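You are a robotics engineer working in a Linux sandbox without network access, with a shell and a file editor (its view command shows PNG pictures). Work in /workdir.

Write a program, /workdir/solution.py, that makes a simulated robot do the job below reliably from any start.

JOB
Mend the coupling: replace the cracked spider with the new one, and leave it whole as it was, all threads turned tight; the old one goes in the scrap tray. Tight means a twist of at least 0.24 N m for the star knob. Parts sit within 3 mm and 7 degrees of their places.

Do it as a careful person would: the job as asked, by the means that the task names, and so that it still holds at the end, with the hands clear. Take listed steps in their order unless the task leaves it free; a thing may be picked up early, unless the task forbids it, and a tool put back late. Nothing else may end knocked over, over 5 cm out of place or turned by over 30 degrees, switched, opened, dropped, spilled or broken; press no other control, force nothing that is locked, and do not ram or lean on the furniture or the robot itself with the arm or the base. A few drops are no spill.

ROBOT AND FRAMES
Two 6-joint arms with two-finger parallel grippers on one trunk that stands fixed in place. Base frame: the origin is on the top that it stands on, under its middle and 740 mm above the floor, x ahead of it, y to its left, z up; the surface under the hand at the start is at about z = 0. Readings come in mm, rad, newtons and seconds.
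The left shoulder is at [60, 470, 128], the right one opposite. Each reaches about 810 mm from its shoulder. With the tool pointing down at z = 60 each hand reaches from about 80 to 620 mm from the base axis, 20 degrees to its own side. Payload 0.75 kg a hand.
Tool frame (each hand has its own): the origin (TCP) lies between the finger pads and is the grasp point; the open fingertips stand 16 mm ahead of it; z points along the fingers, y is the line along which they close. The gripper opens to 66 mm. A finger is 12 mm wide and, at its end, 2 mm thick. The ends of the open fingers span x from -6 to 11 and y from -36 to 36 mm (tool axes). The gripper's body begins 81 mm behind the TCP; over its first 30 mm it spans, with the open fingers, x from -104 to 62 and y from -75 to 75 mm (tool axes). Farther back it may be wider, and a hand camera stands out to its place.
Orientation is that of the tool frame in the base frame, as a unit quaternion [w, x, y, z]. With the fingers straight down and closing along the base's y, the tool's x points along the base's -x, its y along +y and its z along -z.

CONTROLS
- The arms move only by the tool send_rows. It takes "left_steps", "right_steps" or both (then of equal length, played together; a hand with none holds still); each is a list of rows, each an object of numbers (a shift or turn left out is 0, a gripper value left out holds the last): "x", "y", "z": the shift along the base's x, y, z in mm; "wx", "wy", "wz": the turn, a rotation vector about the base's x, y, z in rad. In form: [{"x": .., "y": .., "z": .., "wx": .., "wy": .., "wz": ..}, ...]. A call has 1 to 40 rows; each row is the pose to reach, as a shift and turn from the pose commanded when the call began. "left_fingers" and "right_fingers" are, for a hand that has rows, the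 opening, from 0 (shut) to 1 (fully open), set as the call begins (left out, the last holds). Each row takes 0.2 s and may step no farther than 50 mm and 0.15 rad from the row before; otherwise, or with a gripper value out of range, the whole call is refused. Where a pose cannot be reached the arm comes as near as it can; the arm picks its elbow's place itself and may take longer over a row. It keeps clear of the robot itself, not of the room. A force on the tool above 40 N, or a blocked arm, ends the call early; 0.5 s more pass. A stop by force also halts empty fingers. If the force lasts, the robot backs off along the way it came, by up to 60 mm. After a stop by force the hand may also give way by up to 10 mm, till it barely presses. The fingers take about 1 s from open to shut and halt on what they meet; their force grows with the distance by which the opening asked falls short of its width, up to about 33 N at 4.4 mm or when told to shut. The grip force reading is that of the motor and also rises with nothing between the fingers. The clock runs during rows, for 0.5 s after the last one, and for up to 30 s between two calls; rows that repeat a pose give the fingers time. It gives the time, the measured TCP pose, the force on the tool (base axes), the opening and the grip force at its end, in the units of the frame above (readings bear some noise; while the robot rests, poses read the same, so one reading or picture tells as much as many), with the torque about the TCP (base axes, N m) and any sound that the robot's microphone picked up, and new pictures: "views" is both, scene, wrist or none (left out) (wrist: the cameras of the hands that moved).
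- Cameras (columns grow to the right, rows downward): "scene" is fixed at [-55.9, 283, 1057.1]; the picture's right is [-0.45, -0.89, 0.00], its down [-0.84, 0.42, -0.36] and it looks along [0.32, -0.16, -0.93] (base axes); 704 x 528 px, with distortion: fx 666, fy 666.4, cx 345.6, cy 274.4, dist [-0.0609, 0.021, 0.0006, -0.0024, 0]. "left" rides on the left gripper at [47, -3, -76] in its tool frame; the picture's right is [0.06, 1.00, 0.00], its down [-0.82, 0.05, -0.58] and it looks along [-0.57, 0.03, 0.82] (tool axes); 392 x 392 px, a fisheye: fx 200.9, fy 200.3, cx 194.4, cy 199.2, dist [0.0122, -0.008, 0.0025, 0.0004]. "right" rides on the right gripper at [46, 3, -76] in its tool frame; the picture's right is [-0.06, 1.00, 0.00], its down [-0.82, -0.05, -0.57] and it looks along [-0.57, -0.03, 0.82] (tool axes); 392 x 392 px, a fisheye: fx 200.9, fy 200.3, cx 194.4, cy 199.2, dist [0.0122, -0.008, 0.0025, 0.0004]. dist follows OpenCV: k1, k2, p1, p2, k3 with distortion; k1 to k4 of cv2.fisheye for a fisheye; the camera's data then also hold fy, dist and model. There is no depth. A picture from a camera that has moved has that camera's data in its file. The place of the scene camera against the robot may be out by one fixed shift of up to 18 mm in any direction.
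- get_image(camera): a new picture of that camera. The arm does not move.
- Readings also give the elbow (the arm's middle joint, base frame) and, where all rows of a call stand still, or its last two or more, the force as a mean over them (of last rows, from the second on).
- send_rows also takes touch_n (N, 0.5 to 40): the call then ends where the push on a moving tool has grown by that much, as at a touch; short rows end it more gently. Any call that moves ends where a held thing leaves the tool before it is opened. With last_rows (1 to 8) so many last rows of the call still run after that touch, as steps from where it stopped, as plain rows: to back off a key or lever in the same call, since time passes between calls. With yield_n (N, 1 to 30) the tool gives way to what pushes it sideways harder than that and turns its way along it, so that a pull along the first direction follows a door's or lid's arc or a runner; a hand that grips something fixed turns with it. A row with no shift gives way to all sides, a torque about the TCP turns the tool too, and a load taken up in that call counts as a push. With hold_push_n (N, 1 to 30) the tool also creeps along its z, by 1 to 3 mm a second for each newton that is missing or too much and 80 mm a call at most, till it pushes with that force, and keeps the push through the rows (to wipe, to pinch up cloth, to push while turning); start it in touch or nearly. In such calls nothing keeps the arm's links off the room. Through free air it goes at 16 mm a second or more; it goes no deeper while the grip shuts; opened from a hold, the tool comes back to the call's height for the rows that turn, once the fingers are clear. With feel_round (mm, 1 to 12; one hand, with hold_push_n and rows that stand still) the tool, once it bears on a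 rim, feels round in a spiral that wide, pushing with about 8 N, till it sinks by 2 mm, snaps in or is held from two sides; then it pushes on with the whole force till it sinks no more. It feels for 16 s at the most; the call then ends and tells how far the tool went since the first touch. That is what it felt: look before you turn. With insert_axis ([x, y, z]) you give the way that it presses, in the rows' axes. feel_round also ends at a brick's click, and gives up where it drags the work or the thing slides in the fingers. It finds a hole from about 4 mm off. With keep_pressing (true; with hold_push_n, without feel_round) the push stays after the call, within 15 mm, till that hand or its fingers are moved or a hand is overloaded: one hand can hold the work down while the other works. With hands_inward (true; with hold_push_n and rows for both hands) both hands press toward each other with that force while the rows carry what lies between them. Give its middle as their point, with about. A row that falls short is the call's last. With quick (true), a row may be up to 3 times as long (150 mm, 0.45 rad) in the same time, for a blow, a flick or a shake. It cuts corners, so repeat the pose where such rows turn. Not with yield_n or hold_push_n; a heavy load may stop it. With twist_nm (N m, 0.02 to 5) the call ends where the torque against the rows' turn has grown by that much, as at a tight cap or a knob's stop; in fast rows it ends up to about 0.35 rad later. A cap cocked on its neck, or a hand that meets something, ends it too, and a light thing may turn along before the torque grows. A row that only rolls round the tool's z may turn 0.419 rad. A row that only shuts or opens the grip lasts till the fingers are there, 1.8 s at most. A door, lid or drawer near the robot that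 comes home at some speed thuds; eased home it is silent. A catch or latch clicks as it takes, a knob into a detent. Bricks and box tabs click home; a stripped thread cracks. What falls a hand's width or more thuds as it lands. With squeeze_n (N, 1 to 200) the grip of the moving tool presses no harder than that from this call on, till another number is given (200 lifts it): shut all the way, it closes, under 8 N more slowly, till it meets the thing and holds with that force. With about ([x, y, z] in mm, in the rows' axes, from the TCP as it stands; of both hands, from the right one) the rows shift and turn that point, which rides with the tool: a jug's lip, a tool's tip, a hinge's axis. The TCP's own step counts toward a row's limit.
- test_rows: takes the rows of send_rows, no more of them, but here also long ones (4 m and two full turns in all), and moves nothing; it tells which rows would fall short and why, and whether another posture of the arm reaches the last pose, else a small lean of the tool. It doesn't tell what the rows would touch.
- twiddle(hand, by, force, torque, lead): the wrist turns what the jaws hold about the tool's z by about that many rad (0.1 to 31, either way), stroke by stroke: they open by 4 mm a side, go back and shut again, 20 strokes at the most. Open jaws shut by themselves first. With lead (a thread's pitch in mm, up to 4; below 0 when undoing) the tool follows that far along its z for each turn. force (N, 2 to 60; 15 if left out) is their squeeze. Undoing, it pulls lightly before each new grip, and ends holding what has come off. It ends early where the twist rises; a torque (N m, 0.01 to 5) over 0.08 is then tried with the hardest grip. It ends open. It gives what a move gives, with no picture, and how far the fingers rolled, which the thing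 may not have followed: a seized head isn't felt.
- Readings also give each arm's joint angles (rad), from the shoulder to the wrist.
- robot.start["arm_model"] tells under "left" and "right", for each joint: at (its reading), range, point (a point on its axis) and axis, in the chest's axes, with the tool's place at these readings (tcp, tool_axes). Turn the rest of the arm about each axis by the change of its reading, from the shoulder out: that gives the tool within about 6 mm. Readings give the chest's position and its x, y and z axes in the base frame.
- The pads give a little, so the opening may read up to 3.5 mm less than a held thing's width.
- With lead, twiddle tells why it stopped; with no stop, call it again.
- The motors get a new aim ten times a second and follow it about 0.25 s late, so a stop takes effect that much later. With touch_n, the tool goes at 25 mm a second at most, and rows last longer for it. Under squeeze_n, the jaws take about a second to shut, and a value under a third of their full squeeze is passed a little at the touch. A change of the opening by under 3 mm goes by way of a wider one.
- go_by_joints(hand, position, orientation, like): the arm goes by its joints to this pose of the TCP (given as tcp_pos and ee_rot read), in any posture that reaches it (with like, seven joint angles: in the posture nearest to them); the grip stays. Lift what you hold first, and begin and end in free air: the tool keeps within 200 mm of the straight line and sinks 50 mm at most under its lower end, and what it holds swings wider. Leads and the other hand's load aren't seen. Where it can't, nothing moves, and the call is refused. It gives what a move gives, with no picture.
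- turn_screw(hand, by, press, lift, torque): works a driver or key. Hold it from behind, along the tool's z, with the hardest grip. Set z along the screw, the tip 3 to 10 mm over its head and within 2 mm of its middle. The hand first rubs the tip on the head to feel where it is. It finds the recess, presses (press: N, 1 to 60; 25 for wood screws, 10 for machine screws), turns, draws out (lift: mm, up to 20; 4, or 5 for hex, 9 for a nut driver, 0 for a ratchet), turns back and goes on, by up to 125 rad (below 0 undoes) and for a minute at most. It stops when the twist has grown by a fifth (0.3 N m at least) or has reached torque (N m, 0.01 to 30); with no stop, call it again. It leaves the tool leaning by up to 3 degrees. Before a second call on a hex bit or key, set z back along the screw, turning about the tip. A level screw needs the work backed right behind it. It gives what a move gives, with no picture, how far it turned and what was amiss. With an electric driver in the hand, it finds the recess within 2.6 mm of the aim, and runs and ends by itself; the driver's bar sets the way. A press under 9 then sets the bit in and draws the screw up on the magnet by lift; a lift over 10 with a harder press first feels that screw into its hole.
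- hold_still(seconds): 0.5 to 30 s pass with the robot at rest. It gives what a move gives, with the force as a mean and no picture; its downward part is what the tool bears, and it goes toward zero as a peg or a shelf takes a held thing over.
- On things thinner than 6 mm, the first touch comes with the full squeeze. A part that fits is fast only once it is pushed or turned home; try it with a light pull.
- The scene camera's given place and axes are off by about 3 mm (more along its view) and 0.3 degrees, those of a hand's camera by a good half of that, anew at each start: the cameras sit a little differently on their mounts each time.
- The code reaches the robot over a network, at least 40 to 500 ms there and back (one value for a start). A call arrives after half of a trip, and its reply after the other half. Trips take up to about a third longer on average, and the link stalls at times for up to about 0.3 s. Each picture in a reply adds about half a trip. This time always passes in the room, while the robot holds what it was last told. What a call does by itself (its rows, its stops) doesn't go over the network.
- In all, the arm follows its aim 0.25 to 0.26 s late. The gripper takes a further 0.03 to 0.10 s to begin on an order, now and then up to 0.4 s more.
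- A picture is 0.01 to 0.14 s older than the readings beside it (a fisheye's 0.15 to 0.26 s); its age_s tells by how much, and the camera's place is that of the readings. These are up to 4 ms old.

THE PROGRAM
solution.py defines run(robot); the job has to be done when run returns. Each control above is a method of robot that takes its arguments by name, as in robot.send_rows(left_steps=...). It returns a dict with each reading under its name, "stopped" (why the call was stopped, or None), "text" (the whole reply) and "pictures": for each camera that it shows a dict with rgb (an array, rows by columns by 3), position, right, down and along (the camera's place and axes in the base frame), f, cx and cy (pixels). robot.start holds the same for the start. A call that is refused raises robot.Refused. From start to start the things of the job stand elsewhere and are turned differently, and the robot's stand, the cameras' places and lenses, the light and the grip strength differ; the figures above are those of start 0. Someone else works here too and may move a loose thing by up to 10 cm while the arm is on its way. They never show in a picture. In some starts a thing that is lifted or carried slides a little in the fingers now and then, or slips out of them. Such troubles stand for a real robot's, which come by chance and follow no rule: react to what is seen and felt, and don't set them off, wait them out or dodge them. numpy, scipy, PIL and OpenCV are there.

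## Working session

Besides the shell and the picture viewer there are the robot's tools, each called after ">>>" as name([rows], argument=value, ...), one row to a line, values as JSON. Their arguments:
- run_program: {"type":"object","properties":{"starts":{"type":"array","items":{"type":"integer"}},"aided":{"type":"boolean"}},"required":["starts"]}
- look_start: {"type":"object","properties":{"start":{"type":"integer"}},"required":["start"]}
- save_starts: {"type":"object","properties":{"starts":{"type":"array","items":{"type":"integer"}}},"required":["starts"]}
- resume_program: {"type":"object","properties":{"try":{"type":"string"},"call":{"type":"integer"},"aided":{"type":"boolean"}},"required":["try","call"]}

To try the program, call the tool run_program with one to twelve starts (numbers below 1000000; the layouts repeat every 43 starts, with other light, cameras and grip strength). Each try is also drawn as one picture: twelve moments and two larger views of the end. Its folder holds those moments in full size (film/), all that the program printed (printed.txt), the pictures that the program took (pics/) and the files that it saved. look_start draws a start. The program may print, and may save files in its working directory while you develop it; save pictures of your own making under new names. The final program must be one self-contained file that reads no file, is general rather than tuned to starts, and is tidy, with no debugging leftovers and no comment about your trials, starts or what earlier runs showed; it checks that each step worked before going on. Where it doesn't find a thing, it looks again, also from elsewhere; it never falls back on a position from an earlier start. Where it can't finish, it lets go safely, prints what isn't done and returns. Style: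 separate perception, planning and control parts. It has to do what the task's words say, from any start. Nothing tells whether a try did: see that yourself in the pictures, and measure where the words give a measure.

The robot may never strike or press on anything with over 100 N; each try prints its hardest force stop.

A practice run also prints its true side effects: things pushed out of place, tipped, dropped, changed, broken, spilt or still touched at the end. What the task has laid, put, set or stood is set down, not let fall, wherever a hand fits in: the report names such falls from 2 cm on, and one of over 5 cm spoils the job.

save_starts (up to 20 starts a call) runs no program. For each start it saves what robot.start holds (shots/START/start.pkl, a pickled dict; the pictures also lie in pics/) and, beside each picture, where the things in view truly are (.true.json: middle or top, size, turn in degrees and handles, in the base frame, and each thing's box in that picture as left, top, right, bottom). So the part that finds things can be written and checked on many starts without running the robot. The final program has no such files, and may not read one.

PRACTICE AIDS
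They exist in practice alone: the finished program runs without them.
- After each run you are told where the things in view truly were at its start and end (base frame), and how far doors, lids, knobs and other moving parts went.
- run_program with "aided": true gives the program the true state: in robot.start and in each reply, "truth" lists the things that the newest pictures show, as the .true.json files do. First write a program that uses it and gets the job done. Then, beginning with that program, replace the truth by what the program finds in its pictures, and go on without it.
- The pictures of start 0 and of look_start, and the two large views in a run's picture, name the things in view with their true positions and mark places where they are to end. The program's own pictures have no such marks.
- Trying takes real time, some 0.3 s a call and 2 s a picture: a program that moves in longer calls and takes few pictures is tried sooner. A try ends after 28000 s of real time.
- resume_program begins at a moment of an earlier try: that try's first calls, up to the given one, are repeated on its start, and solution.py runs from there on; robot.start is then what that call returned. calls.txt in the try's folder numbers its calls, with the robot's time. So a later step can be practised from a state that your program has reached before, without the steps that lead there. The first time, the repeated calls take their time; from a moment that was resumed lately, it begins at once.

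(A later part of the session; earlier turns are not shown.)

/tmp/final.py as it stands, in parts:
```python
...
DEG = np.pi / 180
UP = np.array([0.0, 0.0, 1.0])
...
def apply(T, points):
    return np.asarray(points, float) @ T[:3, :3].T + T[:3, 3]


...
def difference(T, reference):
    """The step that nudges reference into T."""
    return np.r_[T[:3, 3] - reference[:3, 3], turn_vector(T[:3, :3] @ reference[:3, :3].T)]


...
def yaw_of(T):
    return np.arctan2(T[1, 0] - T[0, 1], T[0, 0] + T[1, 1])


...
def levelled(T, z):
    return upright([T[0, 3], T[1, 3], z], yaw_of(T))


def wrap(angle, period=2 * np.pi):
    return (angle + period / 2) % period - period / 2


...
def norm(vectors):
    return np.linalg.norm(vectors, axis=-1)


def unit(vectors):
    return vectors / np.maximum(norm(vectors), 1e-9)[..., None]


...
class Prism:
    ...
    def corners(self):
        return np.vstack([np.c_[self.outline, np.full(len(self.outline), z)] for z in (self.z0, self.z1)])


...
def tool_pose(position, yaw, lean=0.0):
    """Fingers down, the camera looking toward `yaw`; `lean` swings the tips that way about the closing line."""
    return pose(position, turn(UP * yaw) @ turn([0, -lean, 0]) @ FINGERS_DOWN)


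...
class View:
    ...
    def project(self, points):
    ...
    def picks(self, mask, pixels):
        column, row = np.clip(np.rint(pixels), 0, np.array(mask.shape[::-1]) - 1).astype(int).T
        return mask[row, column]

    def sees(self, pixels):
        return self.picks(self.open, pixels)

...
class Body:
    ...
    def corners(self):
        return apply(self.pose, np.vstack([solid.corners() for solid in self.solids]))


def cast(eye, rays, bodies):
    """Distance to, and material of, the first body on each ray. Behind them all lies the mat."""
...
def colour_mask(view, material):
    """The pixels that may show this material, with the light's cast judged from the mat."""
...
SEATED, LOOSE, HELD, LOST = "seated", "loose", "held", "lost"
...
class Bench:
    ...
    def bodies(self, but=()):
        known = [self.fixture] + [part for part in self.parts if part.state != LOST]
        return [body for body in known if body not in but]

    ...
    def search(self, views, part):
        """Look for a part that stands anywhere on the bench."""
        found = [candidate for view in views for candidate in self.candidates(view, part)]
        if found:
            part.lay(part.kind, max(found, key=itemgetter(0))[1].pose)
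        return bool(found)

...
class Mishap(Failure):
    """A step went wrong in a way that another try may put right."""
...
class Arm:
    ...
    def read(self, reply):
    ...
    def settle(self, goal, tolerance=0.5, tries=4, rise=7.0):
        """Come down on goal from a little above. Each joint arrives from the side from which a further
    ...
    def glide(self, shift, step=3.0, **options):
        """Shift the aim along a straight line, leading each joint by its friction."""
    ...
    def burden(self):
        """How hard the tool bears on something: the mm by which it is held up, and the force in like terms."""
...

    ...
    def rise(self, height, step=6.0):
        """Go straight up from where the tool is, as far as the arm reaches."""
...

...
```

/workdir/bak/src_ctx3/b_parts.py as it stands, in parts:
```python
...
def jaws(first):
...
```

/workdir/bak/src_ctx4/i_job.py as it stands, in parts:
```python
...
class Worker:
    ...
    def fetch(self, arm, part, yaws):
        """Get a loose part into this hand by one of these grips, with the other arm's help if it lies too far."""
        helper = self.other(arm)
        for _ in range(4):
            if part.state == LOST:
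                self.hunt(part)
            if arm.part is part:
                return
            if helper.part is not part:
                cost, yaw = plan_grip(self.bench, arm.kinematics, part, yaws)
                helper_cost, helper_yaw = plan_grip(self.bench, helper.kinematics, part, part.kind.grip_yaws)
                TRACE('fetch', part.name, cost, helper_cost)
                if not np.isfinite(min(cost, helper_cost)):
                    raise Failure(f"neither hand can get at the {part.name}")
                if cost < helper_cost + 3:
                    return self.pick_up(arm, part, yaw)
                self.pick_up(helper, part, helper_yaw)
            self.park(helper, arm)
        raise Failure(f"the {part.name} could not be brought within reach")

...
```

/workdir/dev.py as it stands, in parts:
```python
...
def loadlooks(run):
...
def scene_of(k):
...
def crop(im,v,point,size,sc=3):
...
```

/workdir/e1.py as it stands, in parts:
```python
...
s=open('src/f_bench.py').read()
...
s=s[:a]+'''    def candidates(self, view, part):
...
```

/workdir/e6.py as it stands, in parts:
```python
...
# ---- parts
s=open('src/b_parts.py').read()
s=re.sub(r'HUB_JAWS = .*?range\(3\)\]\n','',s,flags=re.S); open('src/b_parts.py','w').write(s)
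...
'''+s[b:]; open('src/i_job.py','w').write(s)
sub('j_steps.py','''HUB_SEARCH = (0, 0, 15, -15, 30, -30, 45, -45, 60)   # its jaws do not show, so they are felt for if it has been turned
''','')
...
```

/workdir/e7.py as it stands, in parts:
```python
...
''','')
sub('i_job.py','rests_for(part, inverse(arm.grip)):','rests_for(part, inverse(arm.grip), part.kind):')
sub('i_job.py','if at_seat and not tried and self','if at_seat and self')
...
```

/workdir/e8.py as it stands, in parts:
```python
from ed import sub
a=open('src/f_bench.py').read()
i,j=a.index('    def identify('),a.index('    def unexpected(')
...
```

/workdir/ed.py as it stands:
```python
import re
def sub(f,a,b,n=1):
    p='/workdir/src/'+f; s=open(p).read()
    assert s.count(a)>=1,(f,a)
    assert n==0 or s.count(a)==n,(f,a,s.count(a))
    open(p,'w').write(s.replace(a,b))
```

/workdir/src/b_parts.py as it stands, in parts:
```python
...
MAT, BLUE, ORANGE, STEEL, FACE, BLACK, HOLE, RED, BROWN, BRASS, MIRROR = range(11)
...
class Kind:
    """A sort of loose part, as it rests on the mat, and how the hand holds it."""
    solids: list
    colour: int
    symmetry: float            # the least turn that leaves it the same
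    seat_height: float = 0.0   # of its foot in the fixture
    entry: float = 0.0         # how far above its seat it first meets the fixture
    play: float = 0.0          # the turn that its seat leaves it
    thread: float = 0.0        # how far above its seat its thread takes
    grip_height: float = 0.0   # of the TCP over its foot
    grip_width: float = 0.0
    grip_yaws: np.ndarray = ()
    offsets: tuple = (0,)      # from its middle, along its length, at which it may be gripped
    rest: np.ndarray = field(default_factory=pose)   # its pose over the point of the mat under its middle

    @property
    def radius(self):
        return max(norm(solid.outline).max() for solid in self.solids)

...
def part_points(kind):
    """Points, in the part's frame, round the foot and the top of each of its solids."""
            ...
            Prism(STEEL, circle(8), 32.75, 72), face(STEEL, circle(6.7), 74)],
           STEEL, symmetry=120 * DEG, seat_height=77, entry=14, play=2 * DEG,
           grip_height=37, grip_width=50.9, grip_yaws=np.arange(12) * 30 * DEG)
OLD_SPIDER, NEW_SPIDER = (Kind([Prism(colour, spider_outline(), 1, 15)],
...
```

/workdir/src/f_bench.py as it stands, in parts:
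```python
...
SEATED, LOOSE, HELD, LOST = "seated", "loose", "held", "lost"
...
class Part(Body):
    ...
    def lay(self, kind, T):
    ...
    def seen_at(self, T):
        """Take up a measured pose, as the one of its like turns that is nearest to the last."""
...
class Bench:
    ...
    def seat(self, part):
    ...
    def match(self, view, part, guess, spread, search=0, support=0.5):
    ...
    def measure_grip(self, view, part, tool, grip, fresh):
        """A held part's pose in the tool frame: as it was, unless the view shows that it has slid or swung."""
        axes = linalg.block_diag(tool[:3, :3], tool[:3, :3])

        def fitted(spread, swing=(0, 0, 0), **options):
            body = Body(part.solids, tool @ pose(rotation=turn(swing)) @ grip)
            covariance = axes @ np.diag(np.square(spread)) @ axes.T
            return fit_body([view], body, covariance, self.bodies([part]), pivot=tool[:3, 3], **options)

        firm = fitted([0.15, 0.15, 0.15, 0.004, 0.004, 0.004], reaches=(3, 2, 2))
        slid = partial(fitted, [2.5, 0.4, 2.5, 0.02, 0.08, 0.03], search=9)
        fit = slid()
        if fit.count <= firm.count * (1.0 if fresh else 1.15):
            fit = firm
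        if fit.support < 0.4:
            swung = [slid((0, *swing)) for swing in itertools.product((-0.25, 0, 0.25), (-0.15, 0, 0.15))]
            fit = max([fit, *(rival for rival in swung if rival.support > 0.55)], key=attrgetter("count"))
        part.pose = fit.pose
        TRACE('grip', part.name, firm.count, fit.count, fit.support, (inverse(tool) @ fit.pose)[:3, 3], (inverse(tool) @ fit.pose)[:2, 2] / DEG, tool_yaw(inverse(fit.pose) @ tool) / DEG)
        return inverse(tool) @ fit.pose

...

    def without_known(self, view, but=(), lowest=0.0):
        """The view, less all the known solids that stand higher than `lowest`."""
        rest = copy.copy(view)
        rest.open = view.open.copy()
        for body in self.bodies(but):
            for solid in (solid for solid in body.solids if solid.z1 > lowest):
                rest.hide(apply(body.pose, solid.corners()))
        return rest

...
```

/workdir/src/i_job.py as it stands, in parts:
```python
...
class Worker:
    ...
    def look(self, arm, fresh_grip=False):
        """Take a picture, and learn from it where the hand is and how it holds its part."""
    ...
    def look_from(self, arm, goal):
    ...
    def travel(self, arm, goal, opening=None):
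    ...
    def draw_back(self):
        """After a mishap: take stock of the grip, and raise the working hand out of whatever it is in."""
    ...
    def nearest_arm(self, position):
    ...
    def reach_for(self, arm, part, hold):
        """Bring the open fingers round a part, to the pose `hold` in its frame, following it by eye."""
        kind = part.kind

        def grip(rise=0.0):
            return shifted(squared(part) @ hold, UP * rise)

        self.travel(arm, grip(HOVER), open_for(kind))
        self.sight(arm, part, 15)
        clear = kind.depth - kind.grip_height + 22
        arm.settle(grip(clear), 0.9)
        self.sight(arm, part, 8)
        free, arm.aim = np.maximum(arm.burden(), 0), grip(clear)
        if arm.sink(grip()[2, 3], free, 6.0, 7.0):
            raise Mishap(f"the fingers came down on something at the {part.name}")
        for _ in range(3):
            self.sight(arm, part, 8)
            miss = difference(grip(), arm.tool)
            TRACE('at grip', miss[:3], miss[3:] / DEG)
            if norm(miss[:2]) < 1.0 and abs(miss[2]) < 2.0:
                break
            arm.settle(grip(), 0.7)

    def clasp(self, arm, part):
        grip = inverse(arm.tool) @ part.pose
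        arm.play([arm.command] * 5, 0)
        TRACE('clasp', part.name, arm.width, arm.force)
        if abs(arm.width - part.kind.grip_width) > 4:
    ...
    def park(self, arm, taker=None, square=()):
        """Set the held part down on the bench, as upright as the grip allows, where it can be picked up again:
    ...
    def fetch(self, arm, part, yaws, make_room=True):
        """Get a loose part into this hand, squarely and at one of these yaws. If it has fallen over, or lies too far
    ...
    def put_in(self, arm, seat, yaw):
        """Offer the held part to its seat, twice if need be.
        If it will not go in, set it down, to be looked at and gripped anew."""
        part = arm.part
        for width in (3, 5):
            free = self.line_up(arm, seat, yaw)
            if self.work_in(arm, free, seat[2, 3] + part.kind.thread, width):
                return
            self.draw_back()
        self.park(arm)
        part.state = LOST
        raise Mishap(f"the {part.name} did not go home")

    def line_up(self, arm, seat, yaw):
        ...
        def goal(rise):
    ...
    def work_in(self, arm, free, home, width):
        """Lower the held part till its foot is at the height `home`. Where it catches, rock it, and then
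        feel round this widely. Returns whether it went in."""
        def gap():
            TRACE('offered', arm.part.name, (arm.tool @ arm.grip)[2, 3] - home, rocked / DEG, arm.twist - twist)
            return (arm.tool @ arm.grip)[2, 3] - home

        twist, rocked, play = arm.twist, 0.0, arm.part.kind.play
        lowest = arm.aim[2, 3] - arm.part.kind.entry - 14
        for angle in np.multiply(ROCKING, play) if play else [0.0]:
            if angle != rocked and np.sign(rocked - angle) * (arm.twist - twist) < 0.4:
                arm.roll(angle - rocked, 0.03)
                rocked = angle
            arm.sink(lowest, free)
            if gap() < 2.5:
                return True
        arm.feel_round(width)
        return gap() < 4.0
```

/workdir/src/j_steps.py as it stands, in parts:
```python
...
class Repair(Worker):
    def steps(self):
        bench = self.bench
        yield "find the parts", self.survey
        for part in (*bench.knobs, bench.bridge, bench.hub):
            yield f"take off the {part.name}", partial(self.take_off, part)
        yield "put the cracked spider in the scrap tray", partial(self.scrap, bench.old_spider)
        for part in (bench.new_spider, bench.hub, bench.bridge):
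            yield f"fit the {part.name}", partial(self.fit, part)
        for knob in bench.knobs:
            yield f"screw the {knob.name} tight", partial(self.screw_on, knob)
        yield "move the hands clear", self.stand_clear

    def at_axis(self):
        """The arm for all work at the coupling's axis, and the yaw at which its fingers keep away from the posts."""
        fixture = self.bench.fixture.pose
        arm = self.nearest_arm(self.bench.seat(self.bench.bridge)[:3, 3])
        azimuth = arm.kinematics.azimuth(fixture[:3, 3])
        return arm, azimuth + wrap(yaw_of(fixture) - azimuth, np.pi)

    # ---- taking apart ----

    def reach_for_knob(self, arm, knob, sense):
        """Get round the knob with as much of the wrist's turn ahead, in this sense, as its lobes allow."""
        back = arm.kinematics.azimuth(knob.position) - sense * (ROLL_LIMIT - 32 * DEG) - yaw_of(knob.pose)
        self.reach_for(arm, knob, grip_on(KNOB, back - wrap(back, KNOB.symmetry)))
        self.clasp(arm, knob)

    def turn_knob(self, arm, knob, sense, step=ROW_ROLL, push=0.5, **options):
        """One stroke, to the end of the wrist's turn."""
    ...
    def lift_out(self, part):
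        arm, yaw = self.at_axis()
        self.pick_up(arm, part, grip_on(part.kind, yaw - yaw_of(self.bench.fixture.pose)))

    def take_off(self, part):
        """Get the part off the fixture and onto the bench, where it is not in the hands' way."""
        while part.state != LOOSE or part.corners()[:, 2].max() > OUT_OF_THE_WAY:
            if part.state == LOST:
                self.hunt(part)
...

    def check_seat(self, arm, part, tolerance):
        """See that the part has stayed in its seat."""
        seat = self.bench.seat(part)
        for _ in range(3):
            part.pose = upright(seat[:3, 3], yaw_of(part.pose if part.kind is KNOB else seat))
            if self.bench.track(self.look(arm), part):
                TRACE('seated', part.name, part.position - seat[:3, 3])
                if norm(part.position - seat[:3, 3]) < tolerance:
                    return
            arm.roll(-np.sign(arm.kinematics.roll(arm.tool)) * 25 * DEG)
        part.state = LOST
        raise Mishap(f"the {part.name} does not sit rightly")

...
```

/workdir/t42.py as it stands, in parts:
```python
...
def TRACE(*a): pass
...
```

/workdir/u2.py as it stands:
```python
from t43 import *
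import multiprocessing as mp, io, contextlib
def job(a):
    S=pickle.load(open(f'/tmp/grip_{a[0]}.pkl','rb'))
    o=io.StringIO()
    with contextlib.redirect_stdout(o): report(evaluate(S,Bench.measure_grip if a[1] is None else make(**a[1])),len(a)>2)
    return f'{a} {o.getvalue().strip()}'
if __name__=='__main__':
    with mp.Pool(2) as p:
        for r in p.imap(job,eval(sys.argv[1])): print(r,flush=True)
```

```bash
cd /workdir && export OMP_NUM_THREADS=1 OPENBLAS_NUM_THREADS=1; python3 u2.py "[('bridge',dict(swing_gain=1.3),1),('knob',dict(swing_gain=1.4),1)]" | cut -c1-110 | head -75; cat src/g_plan.py | grep -n "def squared" -A8
```

```text
('bridge', {'swing_gain': 1.3}, 1) 373 tilt rms 0.53 >1.7: 0 >3: 0 swung 8 missed 7 z med 0.28 rms 0.89 >2.2: 
    020_start14 412 0 [ 1.   1.  -2.1  0.2 -1.9  0.   0.  -0.1 18.9]
    020_start19 430 0 [  0.  180.   -2.5   0.3  -0.6   0.   -0.1   0.1  18.2]
    020_start19 432 1 [  0.2 180.   -0.2   0.3   0.8   1.   -0.    0.1  18.3]
    020_start19 437 2 [  0.2 179.   -0.3   0.5   0.9   1.    0.1   0.1  18.4]
    021_start13 175 1 [ 0.1  0.  -1.9 -2.5  2.8  0.   0.3  0.2 19.6]
    021_start13 439 0 [ 0.8  0.  -1.3 -3.6  2.9  0.  -1.2  0.3 18.6]
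    021_start16 160 1 [ 0.4  1.  -1.3  2.9 -2.4  0.   1.   0.2 16.7]
    022_start16 158 1 [ 0.8  0.  -1.   2.  -2.   0.  -0.4  0.2 16.7]
    022_start16 357 0 [ 0.6  0.  -1.2 -0.5 -2.4  0.  -0.6  0.2 19. ]
    022_start25 493 0 [  0.2 180.   -0.4  -1.   -1.6   0.   -0.7   0.   19. ]
    022_start25 495 1 [  0.7 179.    0.1  -1.3   0.    1.   -0.7   0.1  19. ]
    022_start25 501 2 [  0.3 180.    0.3  -0.8  -0.    1.   -0.7   0.1  19. ]
    022_start25 503 3 [  0.2 180.   -0.4  -0.9  -0.3   1.   -0.8   0.1  19. ]
    023_start58 343 0 [ 1.2  1.  -2.1  1.8 -2.2  0.  -0.4  0.1 18. ]
    023_start68 163 1 [ 0.2  1.  -1.9 -0.1 -2.1  0.   0.1  0.  18. ]
    023_start68 352 0 [ 0.3  1.  -2.5 -0.5 -2.4  0.   0.1  0.  17.7]
    023_start82 310 0 [ 0.9  1.   0.4 -3.6 -2.6  0.   0.2 -0.  18.9]
('knob', {'swing_gain': 1.4}, 1) 707 tilt rms 0.88 >1.7: 36 >3: 8 swung 1 missed 1 z med -0.99 rms 1.15 >2.2: 
    018_start8 67 0 [ 1.2  3.   0.3 -0.3 -0.1  1.   0.6  0.1 24.7]
    019_start0 82 1 [ 5.4  0.  -2.8 -3.  -1.8  0.   0.3 -0.1 27.3]
    019_start0 395 0 [ 0.3  0.  -3.  -3.3 -3.4  0.  -1.6  0.  25. ]
    019_start39 72 0 [ 0.6  3.  -2.3 -1.3  1.   1.  -0.9 -0.1 25.4]
    019_start39 130 0 [ 1.   3.   0.9 -0.3  1.4  1.  -0.9  0.3 24.8]
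    019_start39 132 1 [ 1.9  4.   0.8 -1.3 -0.5  0.  -0.9  0.1 24.8]
    019_start4 76 1 [ 2.   1.   0.6 -0.2 -3.8  0.  -0.6  0.1 27.9]
    019_start4 353 0 [ 0.2  0.  -0.2 -0.3 -3.7  0.  -1.3  0.2 24. ]
    019_start41 71 0 [ 2.   4.  -0.4 -0.1  1.2  1.   1.2 -0.2 27.1]
    019_start41 73 1 [ 0.2  2.   2.7  1.   0.5  0.   1.2 -0.1 27.1]
    019_start5 406 0 [ 0.3  1.  -0.3  1.  -3.8  0.  -1.   0.2 25.6]
    019_start5 520 0 [ 0.8  1.  -0.6  1.  -4.3  0.  -1.8  0.2 26.2]
    019_start6 78 0 [ 0.5  5.  -1.6  0.  -2.5  1.  -0.1  0.2 26.6]
    019_start6 158 1 [ 3.   4.  -0.3 -0.  -3.9  0.  -0.5 -0.3 25.8]
    019_start6 480 0 [ 1.6  1.  -0.9 -0.8 -3.6  0.  -1.5 -0.3 24.8]
    019_start7 130 0 [ 2.9  5.  -0.6 -1.7  1.6  1.  -1.  -0.  27.5]
    019_start8 67 0 [ 1.2  3.   0.4 -0.5 -0.6  1.   0.7  0.3 23.4]
    019_start9 83 1 [ 0.3  1.   0.2 -1.9 -4.7  0.  -0.8  0.1 30.3]
    019_start9 386 0 [ 0.3  0.  -0.3  0.  -4.3  0.  -1.4  0.3 23.4]
    019_start9 393 2 [ 0.7  1.  -1.8  1.5 -4.   1.  -1.7  0.3 23.2]
    020_start0 416 0 [ 0.4  1.  -4.1  0.1 -3.4  0.  -1.8 -0.3 23.7]
    020_start12 132 1 [ 1.4  4.  -0.2 -0.7 -0.9  0.  -0.9  0.  25.1]
    020_start17 478 1 [ 1.3  3.   0.3  0.3 -0.1  1.  -1.1  0.  23.8]
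    020_start17 516 2 [ 0.1  4.  -0.6 -0.9 -1.6  1.  -1.3 -0.1 26.2]
    020_start17 523 3 [ 5.1  2.  -1.9 -0.4 -1.7  1.  -1.6 -0.2 27.8]
    020_start17 530 4 [ 8.8  2.  -1.6 -1.6 -2.4  1.  -1.6 -0.2 27.8]
    020_start22 71 0 [ 1.   3.  -1.4 -0.4 -0.5  1.  -0.5 -0.2 24.5]
    020_start4 77 1 [ 5.   2.  -0.2 -0.  -2.4  0.   1.8  0.2 26.7]
    020_start4 135 1 [ 0.7  1.   2.6  2.4 -3.6  0.   0.   0.2 24.6]
    020_start4 378 0 [ 0.2  1.  -0.5 -0.1 -4.5  0.  -1.6  0.1 24.6]
    020_start5 433 0 [ 0.5  0.  -0.1  0.2 -4.1  0.  -1.   0.3 25.9]
    020_start5 575 0 [ 0.5  1.   1.8  1.  -3.2  0.  -0.4  0.3 21.9]
    020_start8 66 0 [ 1.   3.   0.2 -0.2  0.   1.   1.   0.2 26.8]
    021_start10 137 1 [ 2.2  4.   0.5  0.1 -1.   0.  -1.   0.3 24.9]
    021_start13 522 3 [ 1.6  5.   2.5 -1.3 -0.7  1.  -1.1  0.1 24.7]
    021_start13 529 4 [ 0.4  4.   2.4 -0.8 -1.   1.  -1.2  0.2 24.7]
    021_start13 605 5 [ 2.2  6.   2.9 -1.8 -1.   1.  -1.7  0.  24.2]
    021_start13 608 6 [ 1.1  4.   2.5 -1.2 -0.5  1.  -1.8 -0.  24.2]
    021_start13 617 7 [ 0.6 12.  -1.4 -0.8 -1.8  0.  -2.1  0.1 23. ]
    021_start18 71 0 [ 1.3  3.  -1.2  0.7  0.1  1.  -0.5  0.  26.6]
    021_start6 489 0 [ 1.9  0.   1.5 -1.2 -0.5  0.   0.2 -0.  22.5]
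    021_start6 521 0 [ 0.9  1.  -1.4 -0.1 -3.6  0.   0.6 -0.2 24.2]
    021_start9 83 1 [ 1.1  1.   0.5 -1.5 -5.2  0.  -0.8  0.1 30. ]
    021_start9 471 0 [ 0.5  0.   0.3 -1.6 -5.1  0.  -1.2  0.3 24.2]
    021_start9 477 2 [ 0.5  0.  -2.   1.5 -4.1  1.  -1.4  0.3 24.1]
    022_start25 79 1 [ 1.4  2.  -0.3 -1.5 -3.5  0.  -0.5  0.  27.2]
    022_start25 711 0 [ 0.6  0.   0.6 -1.7 -4.3  0.  -1.5  0.2 22.5]
    022_start28 74 0 [ 1.2  3.   1.3 -0.6  0.2  1.   0.3 -0.1 25. ]
    022_start3 71 0 [ 1.8  4.  -3.8  0.  -0.2  1.  -1.1 -0.2 24.4]
    022_start3 130 0 [ 0.8  1.   2.4 -0.2  1.8  1.  -0.9  0.2 25.1]
    023_start46 137 1 [ 0.9  3.   2.1  2.5 -0.2  0.   0.  -0.1 22.8]
    023_start58 70 1 [ 0.9  2.   3.   2.6  2.1  0.   1.1 -0.1 21.2]
    023_start64 71 0 [ 0.2  1.  -2.1 -1.4  1.3  1.  -0.   0.1 22.2]
    023_start68 73 1 [ 1.   1.  -0.5 -0.2 -3.8  0.  -1.  -0.1 26.1]
    023_start72 76 1 [ 1.8  0.  -1.9 -1.6 -0.9  0.   0.7 -0.1 27.6]
    023_start73 68 0 [ 1.7  3.  -0.1 -0.5  1.3  1.  -0.   0.1 26.4]
111:def squared(part):
112-    """The part's pose with just the tilt of its rest, about its middle."""
113-    stand, half = part.pose @ inverse(part.kind.rest), UP * part.kind.depth / 2
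114-    return upright(apply(stand, half) - half, yaw_of(stand)) @ part.kind.rest
115-
116-
117-def rests_for(part, hold, worst):
118-    """The rests (kind, pose), from upright to `worst`, into which a hand that holds the part so can lay it."""
119-    body = hand_points(0)[hand_points(0)[:, 2] < -60]
```

```bash
cd /workdir && cat > u3.py <<'E'
import sys,re,glob,numpy as np
rows=[]
for d in sorted(sum([glob.glob(f'runs/{r}_*') for r in sys.argv[1:]],[])):
    try: L=open(d+'/trace.txt').read().split('\n')
    except: continue
    new=False
    for l in L:
        if 'over seat' in l: over=-np.array(list(map(float,re.search(r'seat \[(.*?)\]',l)[1].split()))); sinks=[]; new=True
        m=re.search(r'sink \[.*?\] \[(.*?)\]',l)
        if m and new: sinks.append(np.array(list(map(float,m[1].split()))))
        m=re.search(r'offered (.*?) (\S+) \S+ \S+$',l)
        if m:
            if new: rows.append([d[5:],m[1],over,sinks,[]]); new=False
            rows[-1][4].append(float(m[2]))
import collections
for name in ('hub','spider','bridge','knob'):
    R=[r for r in rows if r[1].endswith(name) and r[3]]
    d1=np.array([np.hypot(*r[3][0][:2]) for r in R]); ok=np.array([len(r[4])==1 and r[4][0]<2.5 for r in R])
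    print(name,len(R),'first ok',ok.sum(),' by drift',[(f'{a}-{b}',int(ok[(d1>=a)&(d1<b)].sum()),int(((d1>=a)&(d1<b)).sum())) for a,b in ((0,.5),(.5,.8),(.8,1.2),(1.2,2),(2,99))])
    for r,d,o in zip(R,d1,ok):
        if not o and name in('hub','knob'): print('   ',r[0],r[2].round(1),[s.round(1).tolist() for s in r[3][:3]],len(r[4]),r[4][0],r[4][-1])
E
python3 u3.py 019 020 021 022 023 024 026
```

```text
hub 97 first ok 49  by drift [('0-0.5', 27, 55), ('0.5-0.8', 15, 28), ('0.8-1.2', 7, 11), ('1.2-2', 0, 3), ('2-99', 0, 0)]
    019_start41 [ 0.1 -0.4  0. ] [[-0.3, -0.2, 0.0], [-0.4, -0.4, 2.5], [-0.8, -0.4, 5.4]] 3 14.43 1.41
    019_start6 [-0.  -0.5  0.2] [[-0.1, 0.0, -0.4], [-0.0, 0.2, 1.3], [0.3, 0.3, 2.8]] 2 10.79 -0.1
    019_start7 [-0.4  0.3 -1.5] [[-0.0, 0.7, 0.5], [-0.1, 0.8, 2.0], [-0.1, 0.9, 5.1]] 11 14.09 14.03
    019_start7 [-0.4  0.  -1.5] [[-0.4, -0.3, 0.2], [-0.0, 0.4, 2.0], [0.0, 0.4, 4.9]] 11 13.88 14.02
    019_start7 [-0.4  0.3 -0.5] [[-0.4, 0.2, -0.5], [-0.2, 0.3, 2.2], [-0.1, 0.8, 4.9]] 11 13.91 13.9
    019_start7 [ 0.3 -0.1 -0.2] [[-0.2, 0.5, 0.9], [0.0, 0.5, 1.8], [0.1, 0.7, 4.8]] 11 13.79 13.52
    019_start7 [0.  0.3 0. ] [[0.2, 0.6, 2.3], [-0.0, 0.4, 1.6], [-0.0, 1.0, 4.4]] 11 13.44 10.47
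    019_start7 [-0.5 -0.2  0.8] [[-0.4, -0.0, 1.3], [-0.2, 0.7, 2.3], [0.1, 1.1, 5.0]] 11 13.95 12.44
    019_start7 [ 0.  -0.3 -1.6] [[0.3, 0.1, 0.8], [0.5, 0.5, 1.7], [0.6, 0.7, 4.6]] 11 13.58 13.64
    019_start7 [ 0.2 -0.2 -1.6] [[-0.8, -0.6, -0.4], [-0.3, 0.2, 2.0], [-0.2, 0.5, 4.9]] 11 13.94 13.98
    019_start7 [ 0.3 -0.4 -0. ] [[0.4, -0.1, 0.8], [0.4, -0.3, 1.9], [0.5, -0.2, 4.8]] 11 13.8 13.88
    019_start7 [-0.   0.3 -0.4] [[0.1, 0.4, 1.0], [-0.0, 0.1, 2.5], [0.0, 0.5, 5.3]] 11 14.34 14.3
    019_start7 [ 0.2 -0.4 -2.1] [[0.7, -0.2, 0.5], [0.8, 0.3, 2.3]] 11 14.3 14.18
    019_start7 [0.  0.3 0.2] [[0.1, 0.1, 1.6], [-0.2, -0.2, 2.1], [0.2, 0.6, 5.0]] 11 13.96 13.87
    019_start7 [0.1 0.2 1.4] [[0.3, 0.3, 2.4], [0.7, 1.0, 2.0], [0.8, 1.1, 4.8]] 11 13.83 12.61
    019_start7 [-0.1 -0.2  0.5] [[0.3, 0.4, 2.5], [-0.1, 0.7, 2.9], [-0.2, 1.2, 5.4]] 11 14.45 11.42
    019_start7 [-0.2  0.3 -3.7] [[-0.3, 0.3, -0.8], [-0.2, 0.7, 1.8], [-0.0, 1.2, 4.3]] 11 13.23 12.28
    019_start7 [ 0.3 -0.4  0.2] [[0.0, 0.1, 1.1], [-0.3, -0.1, 2.2], [-0.1, 0.1, 5.2]] 11 14.23 14.06
    019_start7 [-0.1  0.  -0. ] [[-0.3, 0.0, 1.5], [0.0, 0.7, 2.2], [0.2, 0.8, 5.2]] 11 14.17 14.24
    019_start7 [0.1 0.  0.2] [[0.7, 0.7, 0.5], [0.5, 0.9, 2.2], [0.6, 1.1, 5.1]] 11 14.13 14.1
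    019_start7 [-0.6 -0.2 -0.5] [[0.1, -0.4, 0.5], [0.2, 0.3, 2.5], [0.3, 0.5, 5.4]] 11 14.38 14.53
    019_start7 [-0.2 -0.5 -2. ] [[-0.1, -0.6, 0.4], [0.2, -0.2, 2.3]] 11 14.34 14.33
    019_start7 [-0.1 -0.3 -0.8] [[0.1, 0.2, 1.3], [0.5, 0.3, 2.3], [0.6, 1.2, 5.0]] 11 13.95 13.58
    019_start7 [-0.3  0.   0.3] [[-0.3, 0.2, 0.8], [-0.4, 0.4, 1.9], [0.1, 1.2, 4.9]] 11 13.89 13.67
    019_start7 [-0.1 -0.2 -0.1] [[-0.6, -0.3, 1.5], [-0.3, 0.6, 2.3], [-0.2, 0.7, 5.2]] 11 14.19 0.47
    019_start8 [-0.2 -0.  -1.6] [[0.1, 0.0, -0.2], [0.4, -0.2, 2.6]] 4 14.56 0.5
    020_start7 [-0.  -0.3 -2. ] [[0.2, 0.1, 0.4], [0.2, 0.3, 1.7]] 3 13.7 0.2
    021_start1 [-0.   0.4  0.4] [[-0.0, -0.0, 0.9], [-0.0, -0.8, 3.4], [-0.2, -1.4, 5.9]] 8 14.87 1.78
    021_start16 [ 0.2 -0.3 -0.8] [[0.3, -0.5, -0.2], [0.4, -0.6, 2.5]] 11 14.52 14.52
    021_start16 [-0.5 -0.1 -0.2] [[-0.4, -0.2, 0.8], [-0.3, -0.8, 2.5], [-0.2, -1.0, 5.5]] 11 14.52 14.46
    021_start16 [-0.2  0.1 -0.2] [[-0.3, -0.3, 0.5], [-0.4, -0.4, 2.8], [-0.3, -0.8, 5.8]] 11 14.79 14.72
    021_start16 [ 0.2 -0.5 -1.8] [[0.2, -0.6, 0.1], [0.2, -0.7, 3.0]] 11 15.02 14.82
    021_start16 [0.5 0.2 0.4] [[-0.2, -0.4, 0.1], [0.1, -0.9, 2.6], [0.2, -0.8, 3.1]] 2 11.06 0.93
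    021_start20 [-0.3  0.  -2.1] [[-0.5, -0.3, 0.0], [-0.3, -0.4, 0.5], [-0.2, -0.4, 2.7]] 2 11.71 0.56
    022_start25 [-0.2  0.2 -0.5] [[-0.0, -0.1, -0.5], [-0.6, 0.0, 1.3], [-0.5, 0.0, 3.9]] 2 12.94 0.84
    022_start26 [-0.4 -0.  -2.1] [[-0.7, 0.1, -0.2], [-0.6, -0.0, 2.5]] 11 14.54 14.53
    022_start26 [ 0. -0.  0.] [[-0.4, 0.5, 0.5], [-0.2, 0.1, 3.0], [0.0, -0.1, 5.7]] 11 14.74 14.07
    022_start30 [ 0.2 -0.  -0.6] [[-0.0, -0.8, 1.3], [0.3, -1.7, 3.0], [0.1, -2.3, 5.4]] 10 14.45 1.75
    023_start46 [ 0.  -0.2 -0.9] [[-0.1, -0.3, -1.1], [-0.3, -0.1, 1.3], [0.2, -0.1, 3.2]] 2 12.24 0.18
    023_start53 [ 0.7 -0.1  0.4] [[-0.8, -0.5, 0.2], [-0.5, -0.2, 1.0], [-0.4, -0.0, 3.0]] 4 11.25 0.2
    024_start100 [ 1.   1.2 -1.8] [[-0.1, 1.3, 1.2], [-0.2, 1.4, 4.1], [-0.2, 1.7, 7.0]] 11 16.05 11.36
    024_start100 [-0.   0.4 -1. ] [[-0.3, -0.2, -0.2], [-0.4, 0.6, 2.2], [-0.4, 1.7, 4.9]] 11 13.94 11.14
    024_start90 [-0.3  0.2 -1.9] [[-0.4, 0.2, -0.5], [-0.3, 0.0, 2.4]] 8 14.39 0.6
    024_start91 [-0.6 -0.  -1. ] [[-0.8, 0.2, -0.1], [-0.8, 0.6, 1.6], [-0.4, 0.1, 4.2]] 5 13.24 -0.84
    024_start95 [-0.4 -0.2 -1.6] [[-0.8, -1.0, 0.9], [-0.9, -2.0, 3.4]] 11 15.44 3.12
    026_start148 [-0.3 -0.6 -1.5] [[-0.3, -0.0, 1.9], [0.1, 1.6, 3.9]] 11 15.87 11.7
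    026_start148 [ 0.6 -0.1 -0.3] [[0.2, 0.0, 2.7], [0.1, 0.2, 5.5]] 11 17.53 11.83
    026_start148 [-0.1  0.2 -0.5] [[-0.3, 1.4, 0.4], [-0.2, 1.6, 2.2], [-0.0, 2.3, 5.1]] 11 14.1 2.36
spider 70 first ok 69  by drift [('0-0.5', 30, 30), ('0.5-0.8', 28, 29), ('0.8-1.2', 8, 8), ('1.2-2', 3, 3), ('2-99', 0, 0)]
bridge 64 first ok 61  by drift [('0-0.5', 30, 31), ('0.5-0.8', 19, 19), ('0.8-1.2', 12, 12), ('1.2-2', 0, 1), ('2-99', 0, 1)]
knob 119 first ok 109  by drift [('0-0.5', 65, 68), ('0.5-0.8', 27, 30), ('0.8-1.2', 14, 18), ('1.2-2', 3, 3), ('2-99', 0, 0)]
    020_start17 [-0.3 -0.2  0.3] [[-0.5, 0.9, 3.0], [-0.8, 1.6, 3.1]] 2 7.58 -1.14
    020_start5 [ 0.4 -0.1 -1.1] [[-1.0, -0.3, -1.1], [-0.9, -0.7, 1.2], [-0.8, -0.7, 4.1]] 2 5.57 -1.52
    021_start13 [-0.2  0.  -1.3] [[-0.2, 0.4, 1.1], [-0.2, 0.5, 4.1]] 2 8.61 7.81
    021_start13 [-0.5  0.2  0.4] [[-0.7, -0.0, 0.8], [-0.7, -0.0, 3.7], [-0.7, 0.2, 6.6]] 2 8.11 8.0
    021_start13 [-0.5 -0.  -0.1] [[-0.4, 0.2, 1.4], [-0.4, 0.5, 3.4], [-0.4, 0.5, 6.4]] 2 7.83 7.52
    021_start13 [-0.2 -0.2  1.1] [[-0.4, -0.8, 0.4], [0.2, 0.3, 3.2], [0.3, 0.7, 6.0]] 2 7.52 7.31
    021_start13 [-0.3 -0.2 -0.8] [[-0.6, -0.6, 0.6], [-0.6, -0.7, 2.7]] 2 7.19 -1.06
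    021_start18 [ 0.3  0.3 -1.9] [[0.6, -0.3, -0.1], [0.5, -0.2, 2.5]] 2 6.98 -0.38
    023_start58 [ 0.5 -0.2 -1.5] [[0.4, -0.3, 0.6], [0.1, -0.3, 1.7], [0.1, -0.6, 4.5]] 2 5.96 -2.38
    023_start73 [ 0.1  0.2 -0.2] [[-0.3, -0.5, -0.3], [0.2, -0.8, 2.1], [0.4, -1.0, 2.5]] 2 2.63 -1.6
```

```bash
cd /workdir && cat > u4.py <<'E'
from dev import *
def share(b,v,part,grow=1):
    points = apply(part.pose, part_points(part.kind))
    pixels, reach = v.project(points), points - v.eye
    bare = v.sees(pixels) & (cast(v.eye, unit(reach), b.bodies())[0] > norm(reach) - 1)
    off = ndimage.distance_transform_edt(~colour_mask(v, part.kind.colour))
    return bare.sum(), v.picks(off,pixels[bare])
ims=[]; R=[]
for d in sorted(glob.glob('runs/02*/looks.pkl')):
    run=d.split('/')[1]
    K=loadlooks(run)
    for i,k in enumerate(K):
        if k['parts']['upper hub'][0]==SEATED and K[i-1]['held']=='upper hub' and not k['held']:
            v,b,P=scene_of(k); n,off=share(b,v,P['new spider'])
            s=P['new spider']; m=colour_mask(v,RED)
            hull=cv2.convexHull(np.rint(v.project(s.corners())).astype(np.int32)); inside=cv2.dilate(cv2.fillConvexPoly(np.zeros(m.shape,np.uint8),hull,1),np.ones((5,5),np.uint8))>0
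            R.append((n,(off<2.5).sum(),(m&inside).sum()))
            ims.append(crop(cv2.resize(v.rgb[...,::-1].astype(np.uint8),None,fx=2,fy=2),v,s.position+UP*15,160,2))
R=np.array(R); print(len(R)); print(R.T)
o=np.argsort(R[:,2])[:20]
cv2.imwrite('/tmp/s4.png',np.vstack([np.hstack([ims[j] for j in o[i:i+10]]) for i in (0,10)]))
E
python3 u4.py
```

```text
53
[[ 26  26  28  30  29  26  28  26  24  24  25  29  29  29  27  26  26  28  28  28  26  28  29  27  27  28  26  29  28  28  28  30  28  28  28  28  22  30  28  26  29  29  29  29  28  30  28  22  29
   30  28  26  30]
 [ 22  24  22  24  24  20  24  22  19  22  22  24  24  24  22  22  24  23  24  15  24  22  24  22  22  24  24  22  24  19  24  24  24  24  24  24  22  24  24  19  24  24  24  24  24  24  24  22  22
   24  24  24  19]
 [ 99 111  73 100 103  94  95 111  95  83  87  99 144 104  66 107 112  80 121  96 112 115 107 133 120  92 125 101 118 100  86 101 132 114 109 103  81 141 100  89 134 106  96 124  91 135 103  94 147
  136 134 123 111]]
```

View /tmp/s4.png

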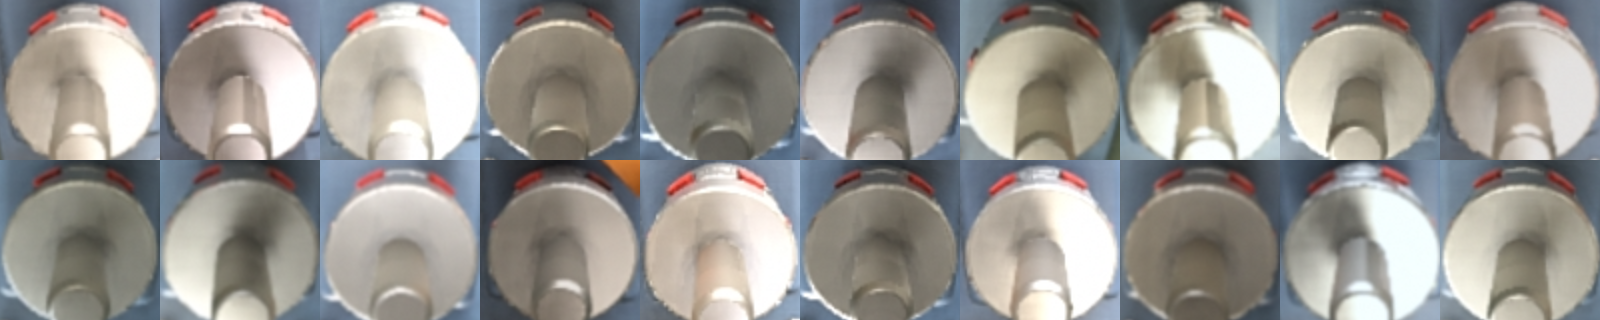

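```bash
cd /workdir && python3 - <<'E'
from ed import sub
sub('f_bench.py','''        firm = fitted([0.15, 0.15, 0.15, 0.004, 0.004, 0.004], reaches=(3, 2, 2))
        slid = partial(fitted, [2.5, 0.4, 2.5, 0.02, 0.08, 0.03], search=9)
        fit = slid()
        if fit.count <= firm.count * (1.0 if fresh else 1.15):
            fit = firm
        if fit.support < 0.4:
            swung = [slid((0, *swing)) for swing in itertools.product((-0.25, 0, 0.25), (-0.15, 0, 0.15))]
            fit = max([fit, *(rival for rival in swung if rival.support > 0.55)], key=attrgetter("count"))
''','''        fit = firm = fitted([0.15, 0.15, 0.15, 0.004, 0.004, 0.004], reaches=(3, 2, 2))
        slid = fitted([2.0, 0.4, 2.5, 0.01 if fresh else 0.004, 0.006, 0.03], search=9)
        swung = partial(fitted, [2.5, 0.4, 2.5, 0.02, 0.08, 0.03], search=9)
        for rival, lead in ((slid, 1.0 if fresh else 1.15), (swung(), 1.35)):
            fit = rival if rival.count > lead * fit.count else fit
        if fit.support < 0.4:
            rivals = [swung((0, *swing)) for swing in itertools.product((-0.25, 0, 0.25), (-0.15, 0, 0.15))]
            fit = max([fit, *(rival for rival in rivals if rival.support > 0.55)], key=attrgetter("count"))
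''')
sub('f_bench.py','''    def without_known(self, view''','''    def shows(self, view, part):
        """Whether the view has the part's colour at the bits of it that nothing hides."""
        points = apply(part.pose, part_points(part.kind))
        pixels, reach = view.project(points), points - view.eye
        bare = view.sees(pixels) & (cast(view.eye, unit(reach), self.bodies())[0] > norm(reach) - 1)
        to_colour = ndimage.distance_transform_edt(~colour_mask(view, part.kind.colour))
        TRACE('shows', part.name, bare.sum(), np.sum(view.picks(to_colour, pixels[bare]) < 2.5))
        return np.sum(view.picks(to_colour, pixels[bare]) < 2.5) >= 0.25 * bare.sum()

    def without_known(self, view''')
sub('b_parts.py','''    thread: float = 0.0        # how far above its seat its thread takes
''','''    thread: float = 0.0        # how far above its seat its thread takes
    feels: tuple = (3, 5)      # how widely it is felt round for its seat, try by try, before it is gripped anew
''')
sub('b_parts.py','''           STEEL, symmetry=120 * DEG, seat_height=77, entry=14, play=2 * DEG,
''','''           STEEL, symmetry=120 * DEG, seat_height=77, entry=14, play=2 * DEG, feels=(3,),
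''')
sub('i_job.py','''        """Offer the held part to its seat, twice if need be.
        If it will not go in, set it down, to be looked at and gripped anew."""
        part = arm.part
        for width in (3, 5):
''','''        """Offer the held part to its seat. If it will not go in, set it down, to be looked at and gripped anew."""
        part = arm.part
        for width in part.kind.feels:
''')
sub('i_job.py','''            self.draw_back()
        self.park(arm)
''','''            self.draw_back()
            arm.rise(15, 3.0)
            self.look(arm)
        self.park(arm)
''')
sub('i_job.py','''        for _ in range(3):
            arm.settle(goal(kind.entry + 4), 0.45, 6)
            self.look(arm)
            miss = difference(goal(kind.entry + 4), arm.tool)
            TRACE('over seat', miss[:3], miss[3:] / DEG)
            if norm(miss[:2]) < 0.6 and norm(miss[3:]) < 0.8 * DEG:
                break
        if norm(miss[:2]) > 3.0 or norm(miss[3:]) > 3.5 * DEG:
            raise Mishap(f"the {arm.part.name} could not be lined up with its seat")
        free, arm.aim = arm.burden(), goal(kind.entry + 4)
        return free
''','''        for _ in range(4):
            arm.settle(goal(kind.entry + 4), 0.45, 6)
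            self.look(arm)
            free, arm.aim = arm.burden(), goal(kind.entry + 4)
            arm.glide(-UP * 3, 1.6)
            miss = difference(arm.aim, arm.tool)
            TRACE('over seat', miss[:3], miss[3:] / DEG)
            if norm(miss[:2]) < 0.9 and norm(miss[3:]) < 0.9 * DEG:
                break
        if norm(miss[:2]) > 3.0 or norm(miss[3:]) > 3.5 * DEG:
            raise Mishap(f"the {arm.part.name} could not be lined up with its seat")
        return free
''')
sub('i_job.py',"lowest = arm.aim[2, 3] - arm.part.kind.entry - 14","lowest = arm.aim[2, 3] - arm.part.kind.entry - 11")
sub('j_steps.py','''        for part in (bench.new_spider, bench.hub, bench.bridge):
            yield f"fit the {part.name}", partial(self.fit, part)
''','''        yield "fit the new spider", partial(self.fit, bench.new_spider)
        yield "fit the upper hub", partial(self.fit_over, bench.hub, bench.new_spider)
        yield "fit the bridge", partial(self.fit, bench.bridge)
''')
sub('j_steps.py','''        return arm, azimuth + wrap(yaw_of(fixture) - azimuth, np.pi)
''','''        return arm, azimuth + wrap(yaw_of(fixture) - azimuth, np.pi)

    def look_into_seat(self, spider):
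        """Measure a spider in the open coupling, where it may sit askew. Returns whether it is there."""
        (arm, yaw), seat = self.at_axis(), self.bench.seat(spider)
        view = self.look_from(arm, tool_pose(seat[:3, 3] + UP * 90, yaw))
        fit = self.bench.match(view, spider, seat, [1.5, 1.5, 5, 0.15, 0.15, 0.1], 6)
        if fit:
            spider.seen_at(fit.pose)
        return fit is not None
''')
sub('j_steps.py','''            arm, yaw = self.at_axis()
            self.travel(arm, tool_pose(part.position + UP * 90, yaw))
            fit = self.bench.match(self.look(arm), part, part.pose, [1.5, 1.5, 5, 0.15, 0.15, 0.1], 6)
            if fit:
                part.seen_at(fit.pose)
            self.lift_out(part)
''','''            self.look_into_seat(part)
            self.lift_out(part)
''')
sub('j_steps.py','''    def check_seat(self, arm''','''    def fit_over(self, hub, spider):
        """Fit the hub on the spider. A hub that had to be taken back may have put it askew, or drawn it along."""
        self.take_off(hub)
        if spider.state == SEATED and not self.look_into_seat(spider):
            self.uncover(hub, spider)
        if spider.state != SEATED or norm(spider.position - self.bench.seat(spider)[:3, 3]) > 3.0:
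            self.fit(spider)
        self.fit(hub)
        if not self.bench.shows(self.look(self.at_axis()[0]), spider):
            raise Mishap(f"the {spider.name} does not show under the {hub.name}")

    def uncover(self, hub, spider):
        """Move the hub to another place, since the missing spider may lie between its jaws."""
        arm = self.nearest_arm(hub.middle)
        self.fetch(arm, hub, hub.standing.grip_yaws)
        spider.lay(spider.standing, levelled(hub.pose, 0))
        self.park(arm)
        spider.state = LOST

    def check_seat(self, arm''')
E
grep -n "def plan_spot" -A52 src/g_plan.py; grep -n "def raise_way" -A6 src/g_plan.py
```

```text
197:def plan_spot(bench, part, grip, kind, rest, giver, taker, other, wanted):
198-    """A free place at which the arm `giver`, holding the part by `grip`, can lay it in this rest, and `taker` can
199-    pick it up again by one of the `wanted` grips. Ground that the `other` arm reaches too is kept for handing over."""
200-    obstacles = Obstacles(bench, [part])
201-    spots = np.array([pose([*xy, 0]) for xy in bench_grid(14.0).reshape(-1, 2) if xy[0] > 20])
202-    spots = spots[obstacles.clearance(spots, np.zeros((1, 3))) > min(kind.radius, 28) + 8]
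203-    above = spots @ grip_on(part.standing)
204-    spots = spots[(giver.spare_reach(above, HOVER + 15) > 3) & (taker.spare_reach(above, HOVER + 15) > 3)]
205-    poses = (spots[:, None] @ np.array([spun(yaw) @ rest for yaw in np.arange(12) * 30 * DEG])).reshape(-1, 4, 4)
206-    if len(poses) == 0:
207-        return None
208-    room = obstacles.clearance(poses, part_points(kind))
209-    tools = poses @ inverse(grip)
210-    cost = grip_costs(giver, obstacles, tools, open_for(kind)) + np.where(room > 8, 8 * np.exp(-room / 16), np.inf)
211-    cost += norm(poses[:, :2, 3] - bench.fixture.pose[:2, 3]) / 200 + carry_costs(bench, part, poses[:, :2, 3])
212-    if taker is giver:
213-        cost += 1.5 * np.clip(other.spare_reach(tools, HOVER) / 60 + 1, 0, 1)
214-    if wanted:
215-        usable = np.isfinite(cost)
216-        lying = poses[usable] @ inverse(rest) @ kind.rest
217-        cost[usable] += np.min([grip_costs(taker, obstacles, lying @ hold, open_for(kind)) for hold in wanted], 0)
218-    TRACE('spot', part.name, round(tilt_of(rest) / DEG), cost.min(), poses[cost.argmin(), :2, 3], room[cost.argmin()], giver.roll(tools[cost.argmin()]) / DEG)
219-    return poses[cost.argmin()] if np.isfinite(cost.min()) else None
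220-
221-
222-def carry_costs(bench, part, goals):
223-    """The cost of carrying the part straight to each goal, for the loose things that it would pass over."""
224-    ways, cost = goals - part.position[:2], np.zeros(len(goals))
225-    for thing in (thing for thing in bench.parts if thing.state == LOOSE):
226-        offset = thing.position[:2] - part.position[:2]
227-        nearest = ways * np.clip(ways @ offset / np.maximum(norm(ways), 1) ** 2, 0, 1)[:, None]
228-        cost += 1.5 * np.exp(-np.maximum(norm(nearest - offset) - thing.kind.radius - part.kind.radius, 0) / 25)
229-    return cost
230-
231-
232-def plan_looks(bench, kinematics, point, offsets, blinds=()):
233-    """Poses from which the hand's camera sees a point from up to three sides, and none of the `blinds` hides it.
234-    Each has the first of these offsets (back from the point, height) that can be taken."""
235-    obstacles, hand, looks = Obstacles(bench), hand_points(FULL_OPENING), []
236-    for side in (-110, 0, 110):
237-        for (back, z), swing in itertools.product(offsets, (0, -30, 30)):
238-            yaw = kinematics.azimuth(point) + (side + swing) * DEG
239-            tool = tool_pose([*(point[:2] - heading(yaw) * back), z], yaw)
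240-            eye = apply(tool, CAMERA_AT)
241-            if (kinematics.spare_reach(tool, 20.0) > 0 and abs(kinematics.roll(tool)) < ROLL_LIMIT
242-                    and tool[0, 3] > 0 and obstacles.clearance(tool, hand) > 12
243-                    and obstacles.rise_needed(tool, hand, MARGIN) < 0
244-                    and cast(eye, unit(point - eye)[None], blinds)[0][0] > norm(point - eye)):
245-                looks.append(tool)
246-                break
247-    return looks
248-
249-
281:def raise_way(kinematics, obstacles, poses, points):
282-    """Raise the poses into one arch over all obstacles, as far as the arm reaches. Returns by how much it falls short."""
283-    heights, wrists = poses[:, 2, 3].copy(), kinematics.wrist(poses)
284-    needed = ndimage.maximum_filter1d(heights + np.maximum(obstacles.rise_needed(poses, points, MARGIN) + SAG, 0), 2)
285-    needed = np.minimum(np.maximum.accumulate(needed), np.maximum.accumulate(needed[::-1])[::-1])
286-    headroom = np.sqrt(np.maximum((kinematics.span - 3) ** 2 - norm(wrists[:, :2]) ** 2, 0)) - wrists[:, 2]
287-    poses[:, 2, 3] = np.minimum(needed, heights + np.maximum(headroom, 0))
```

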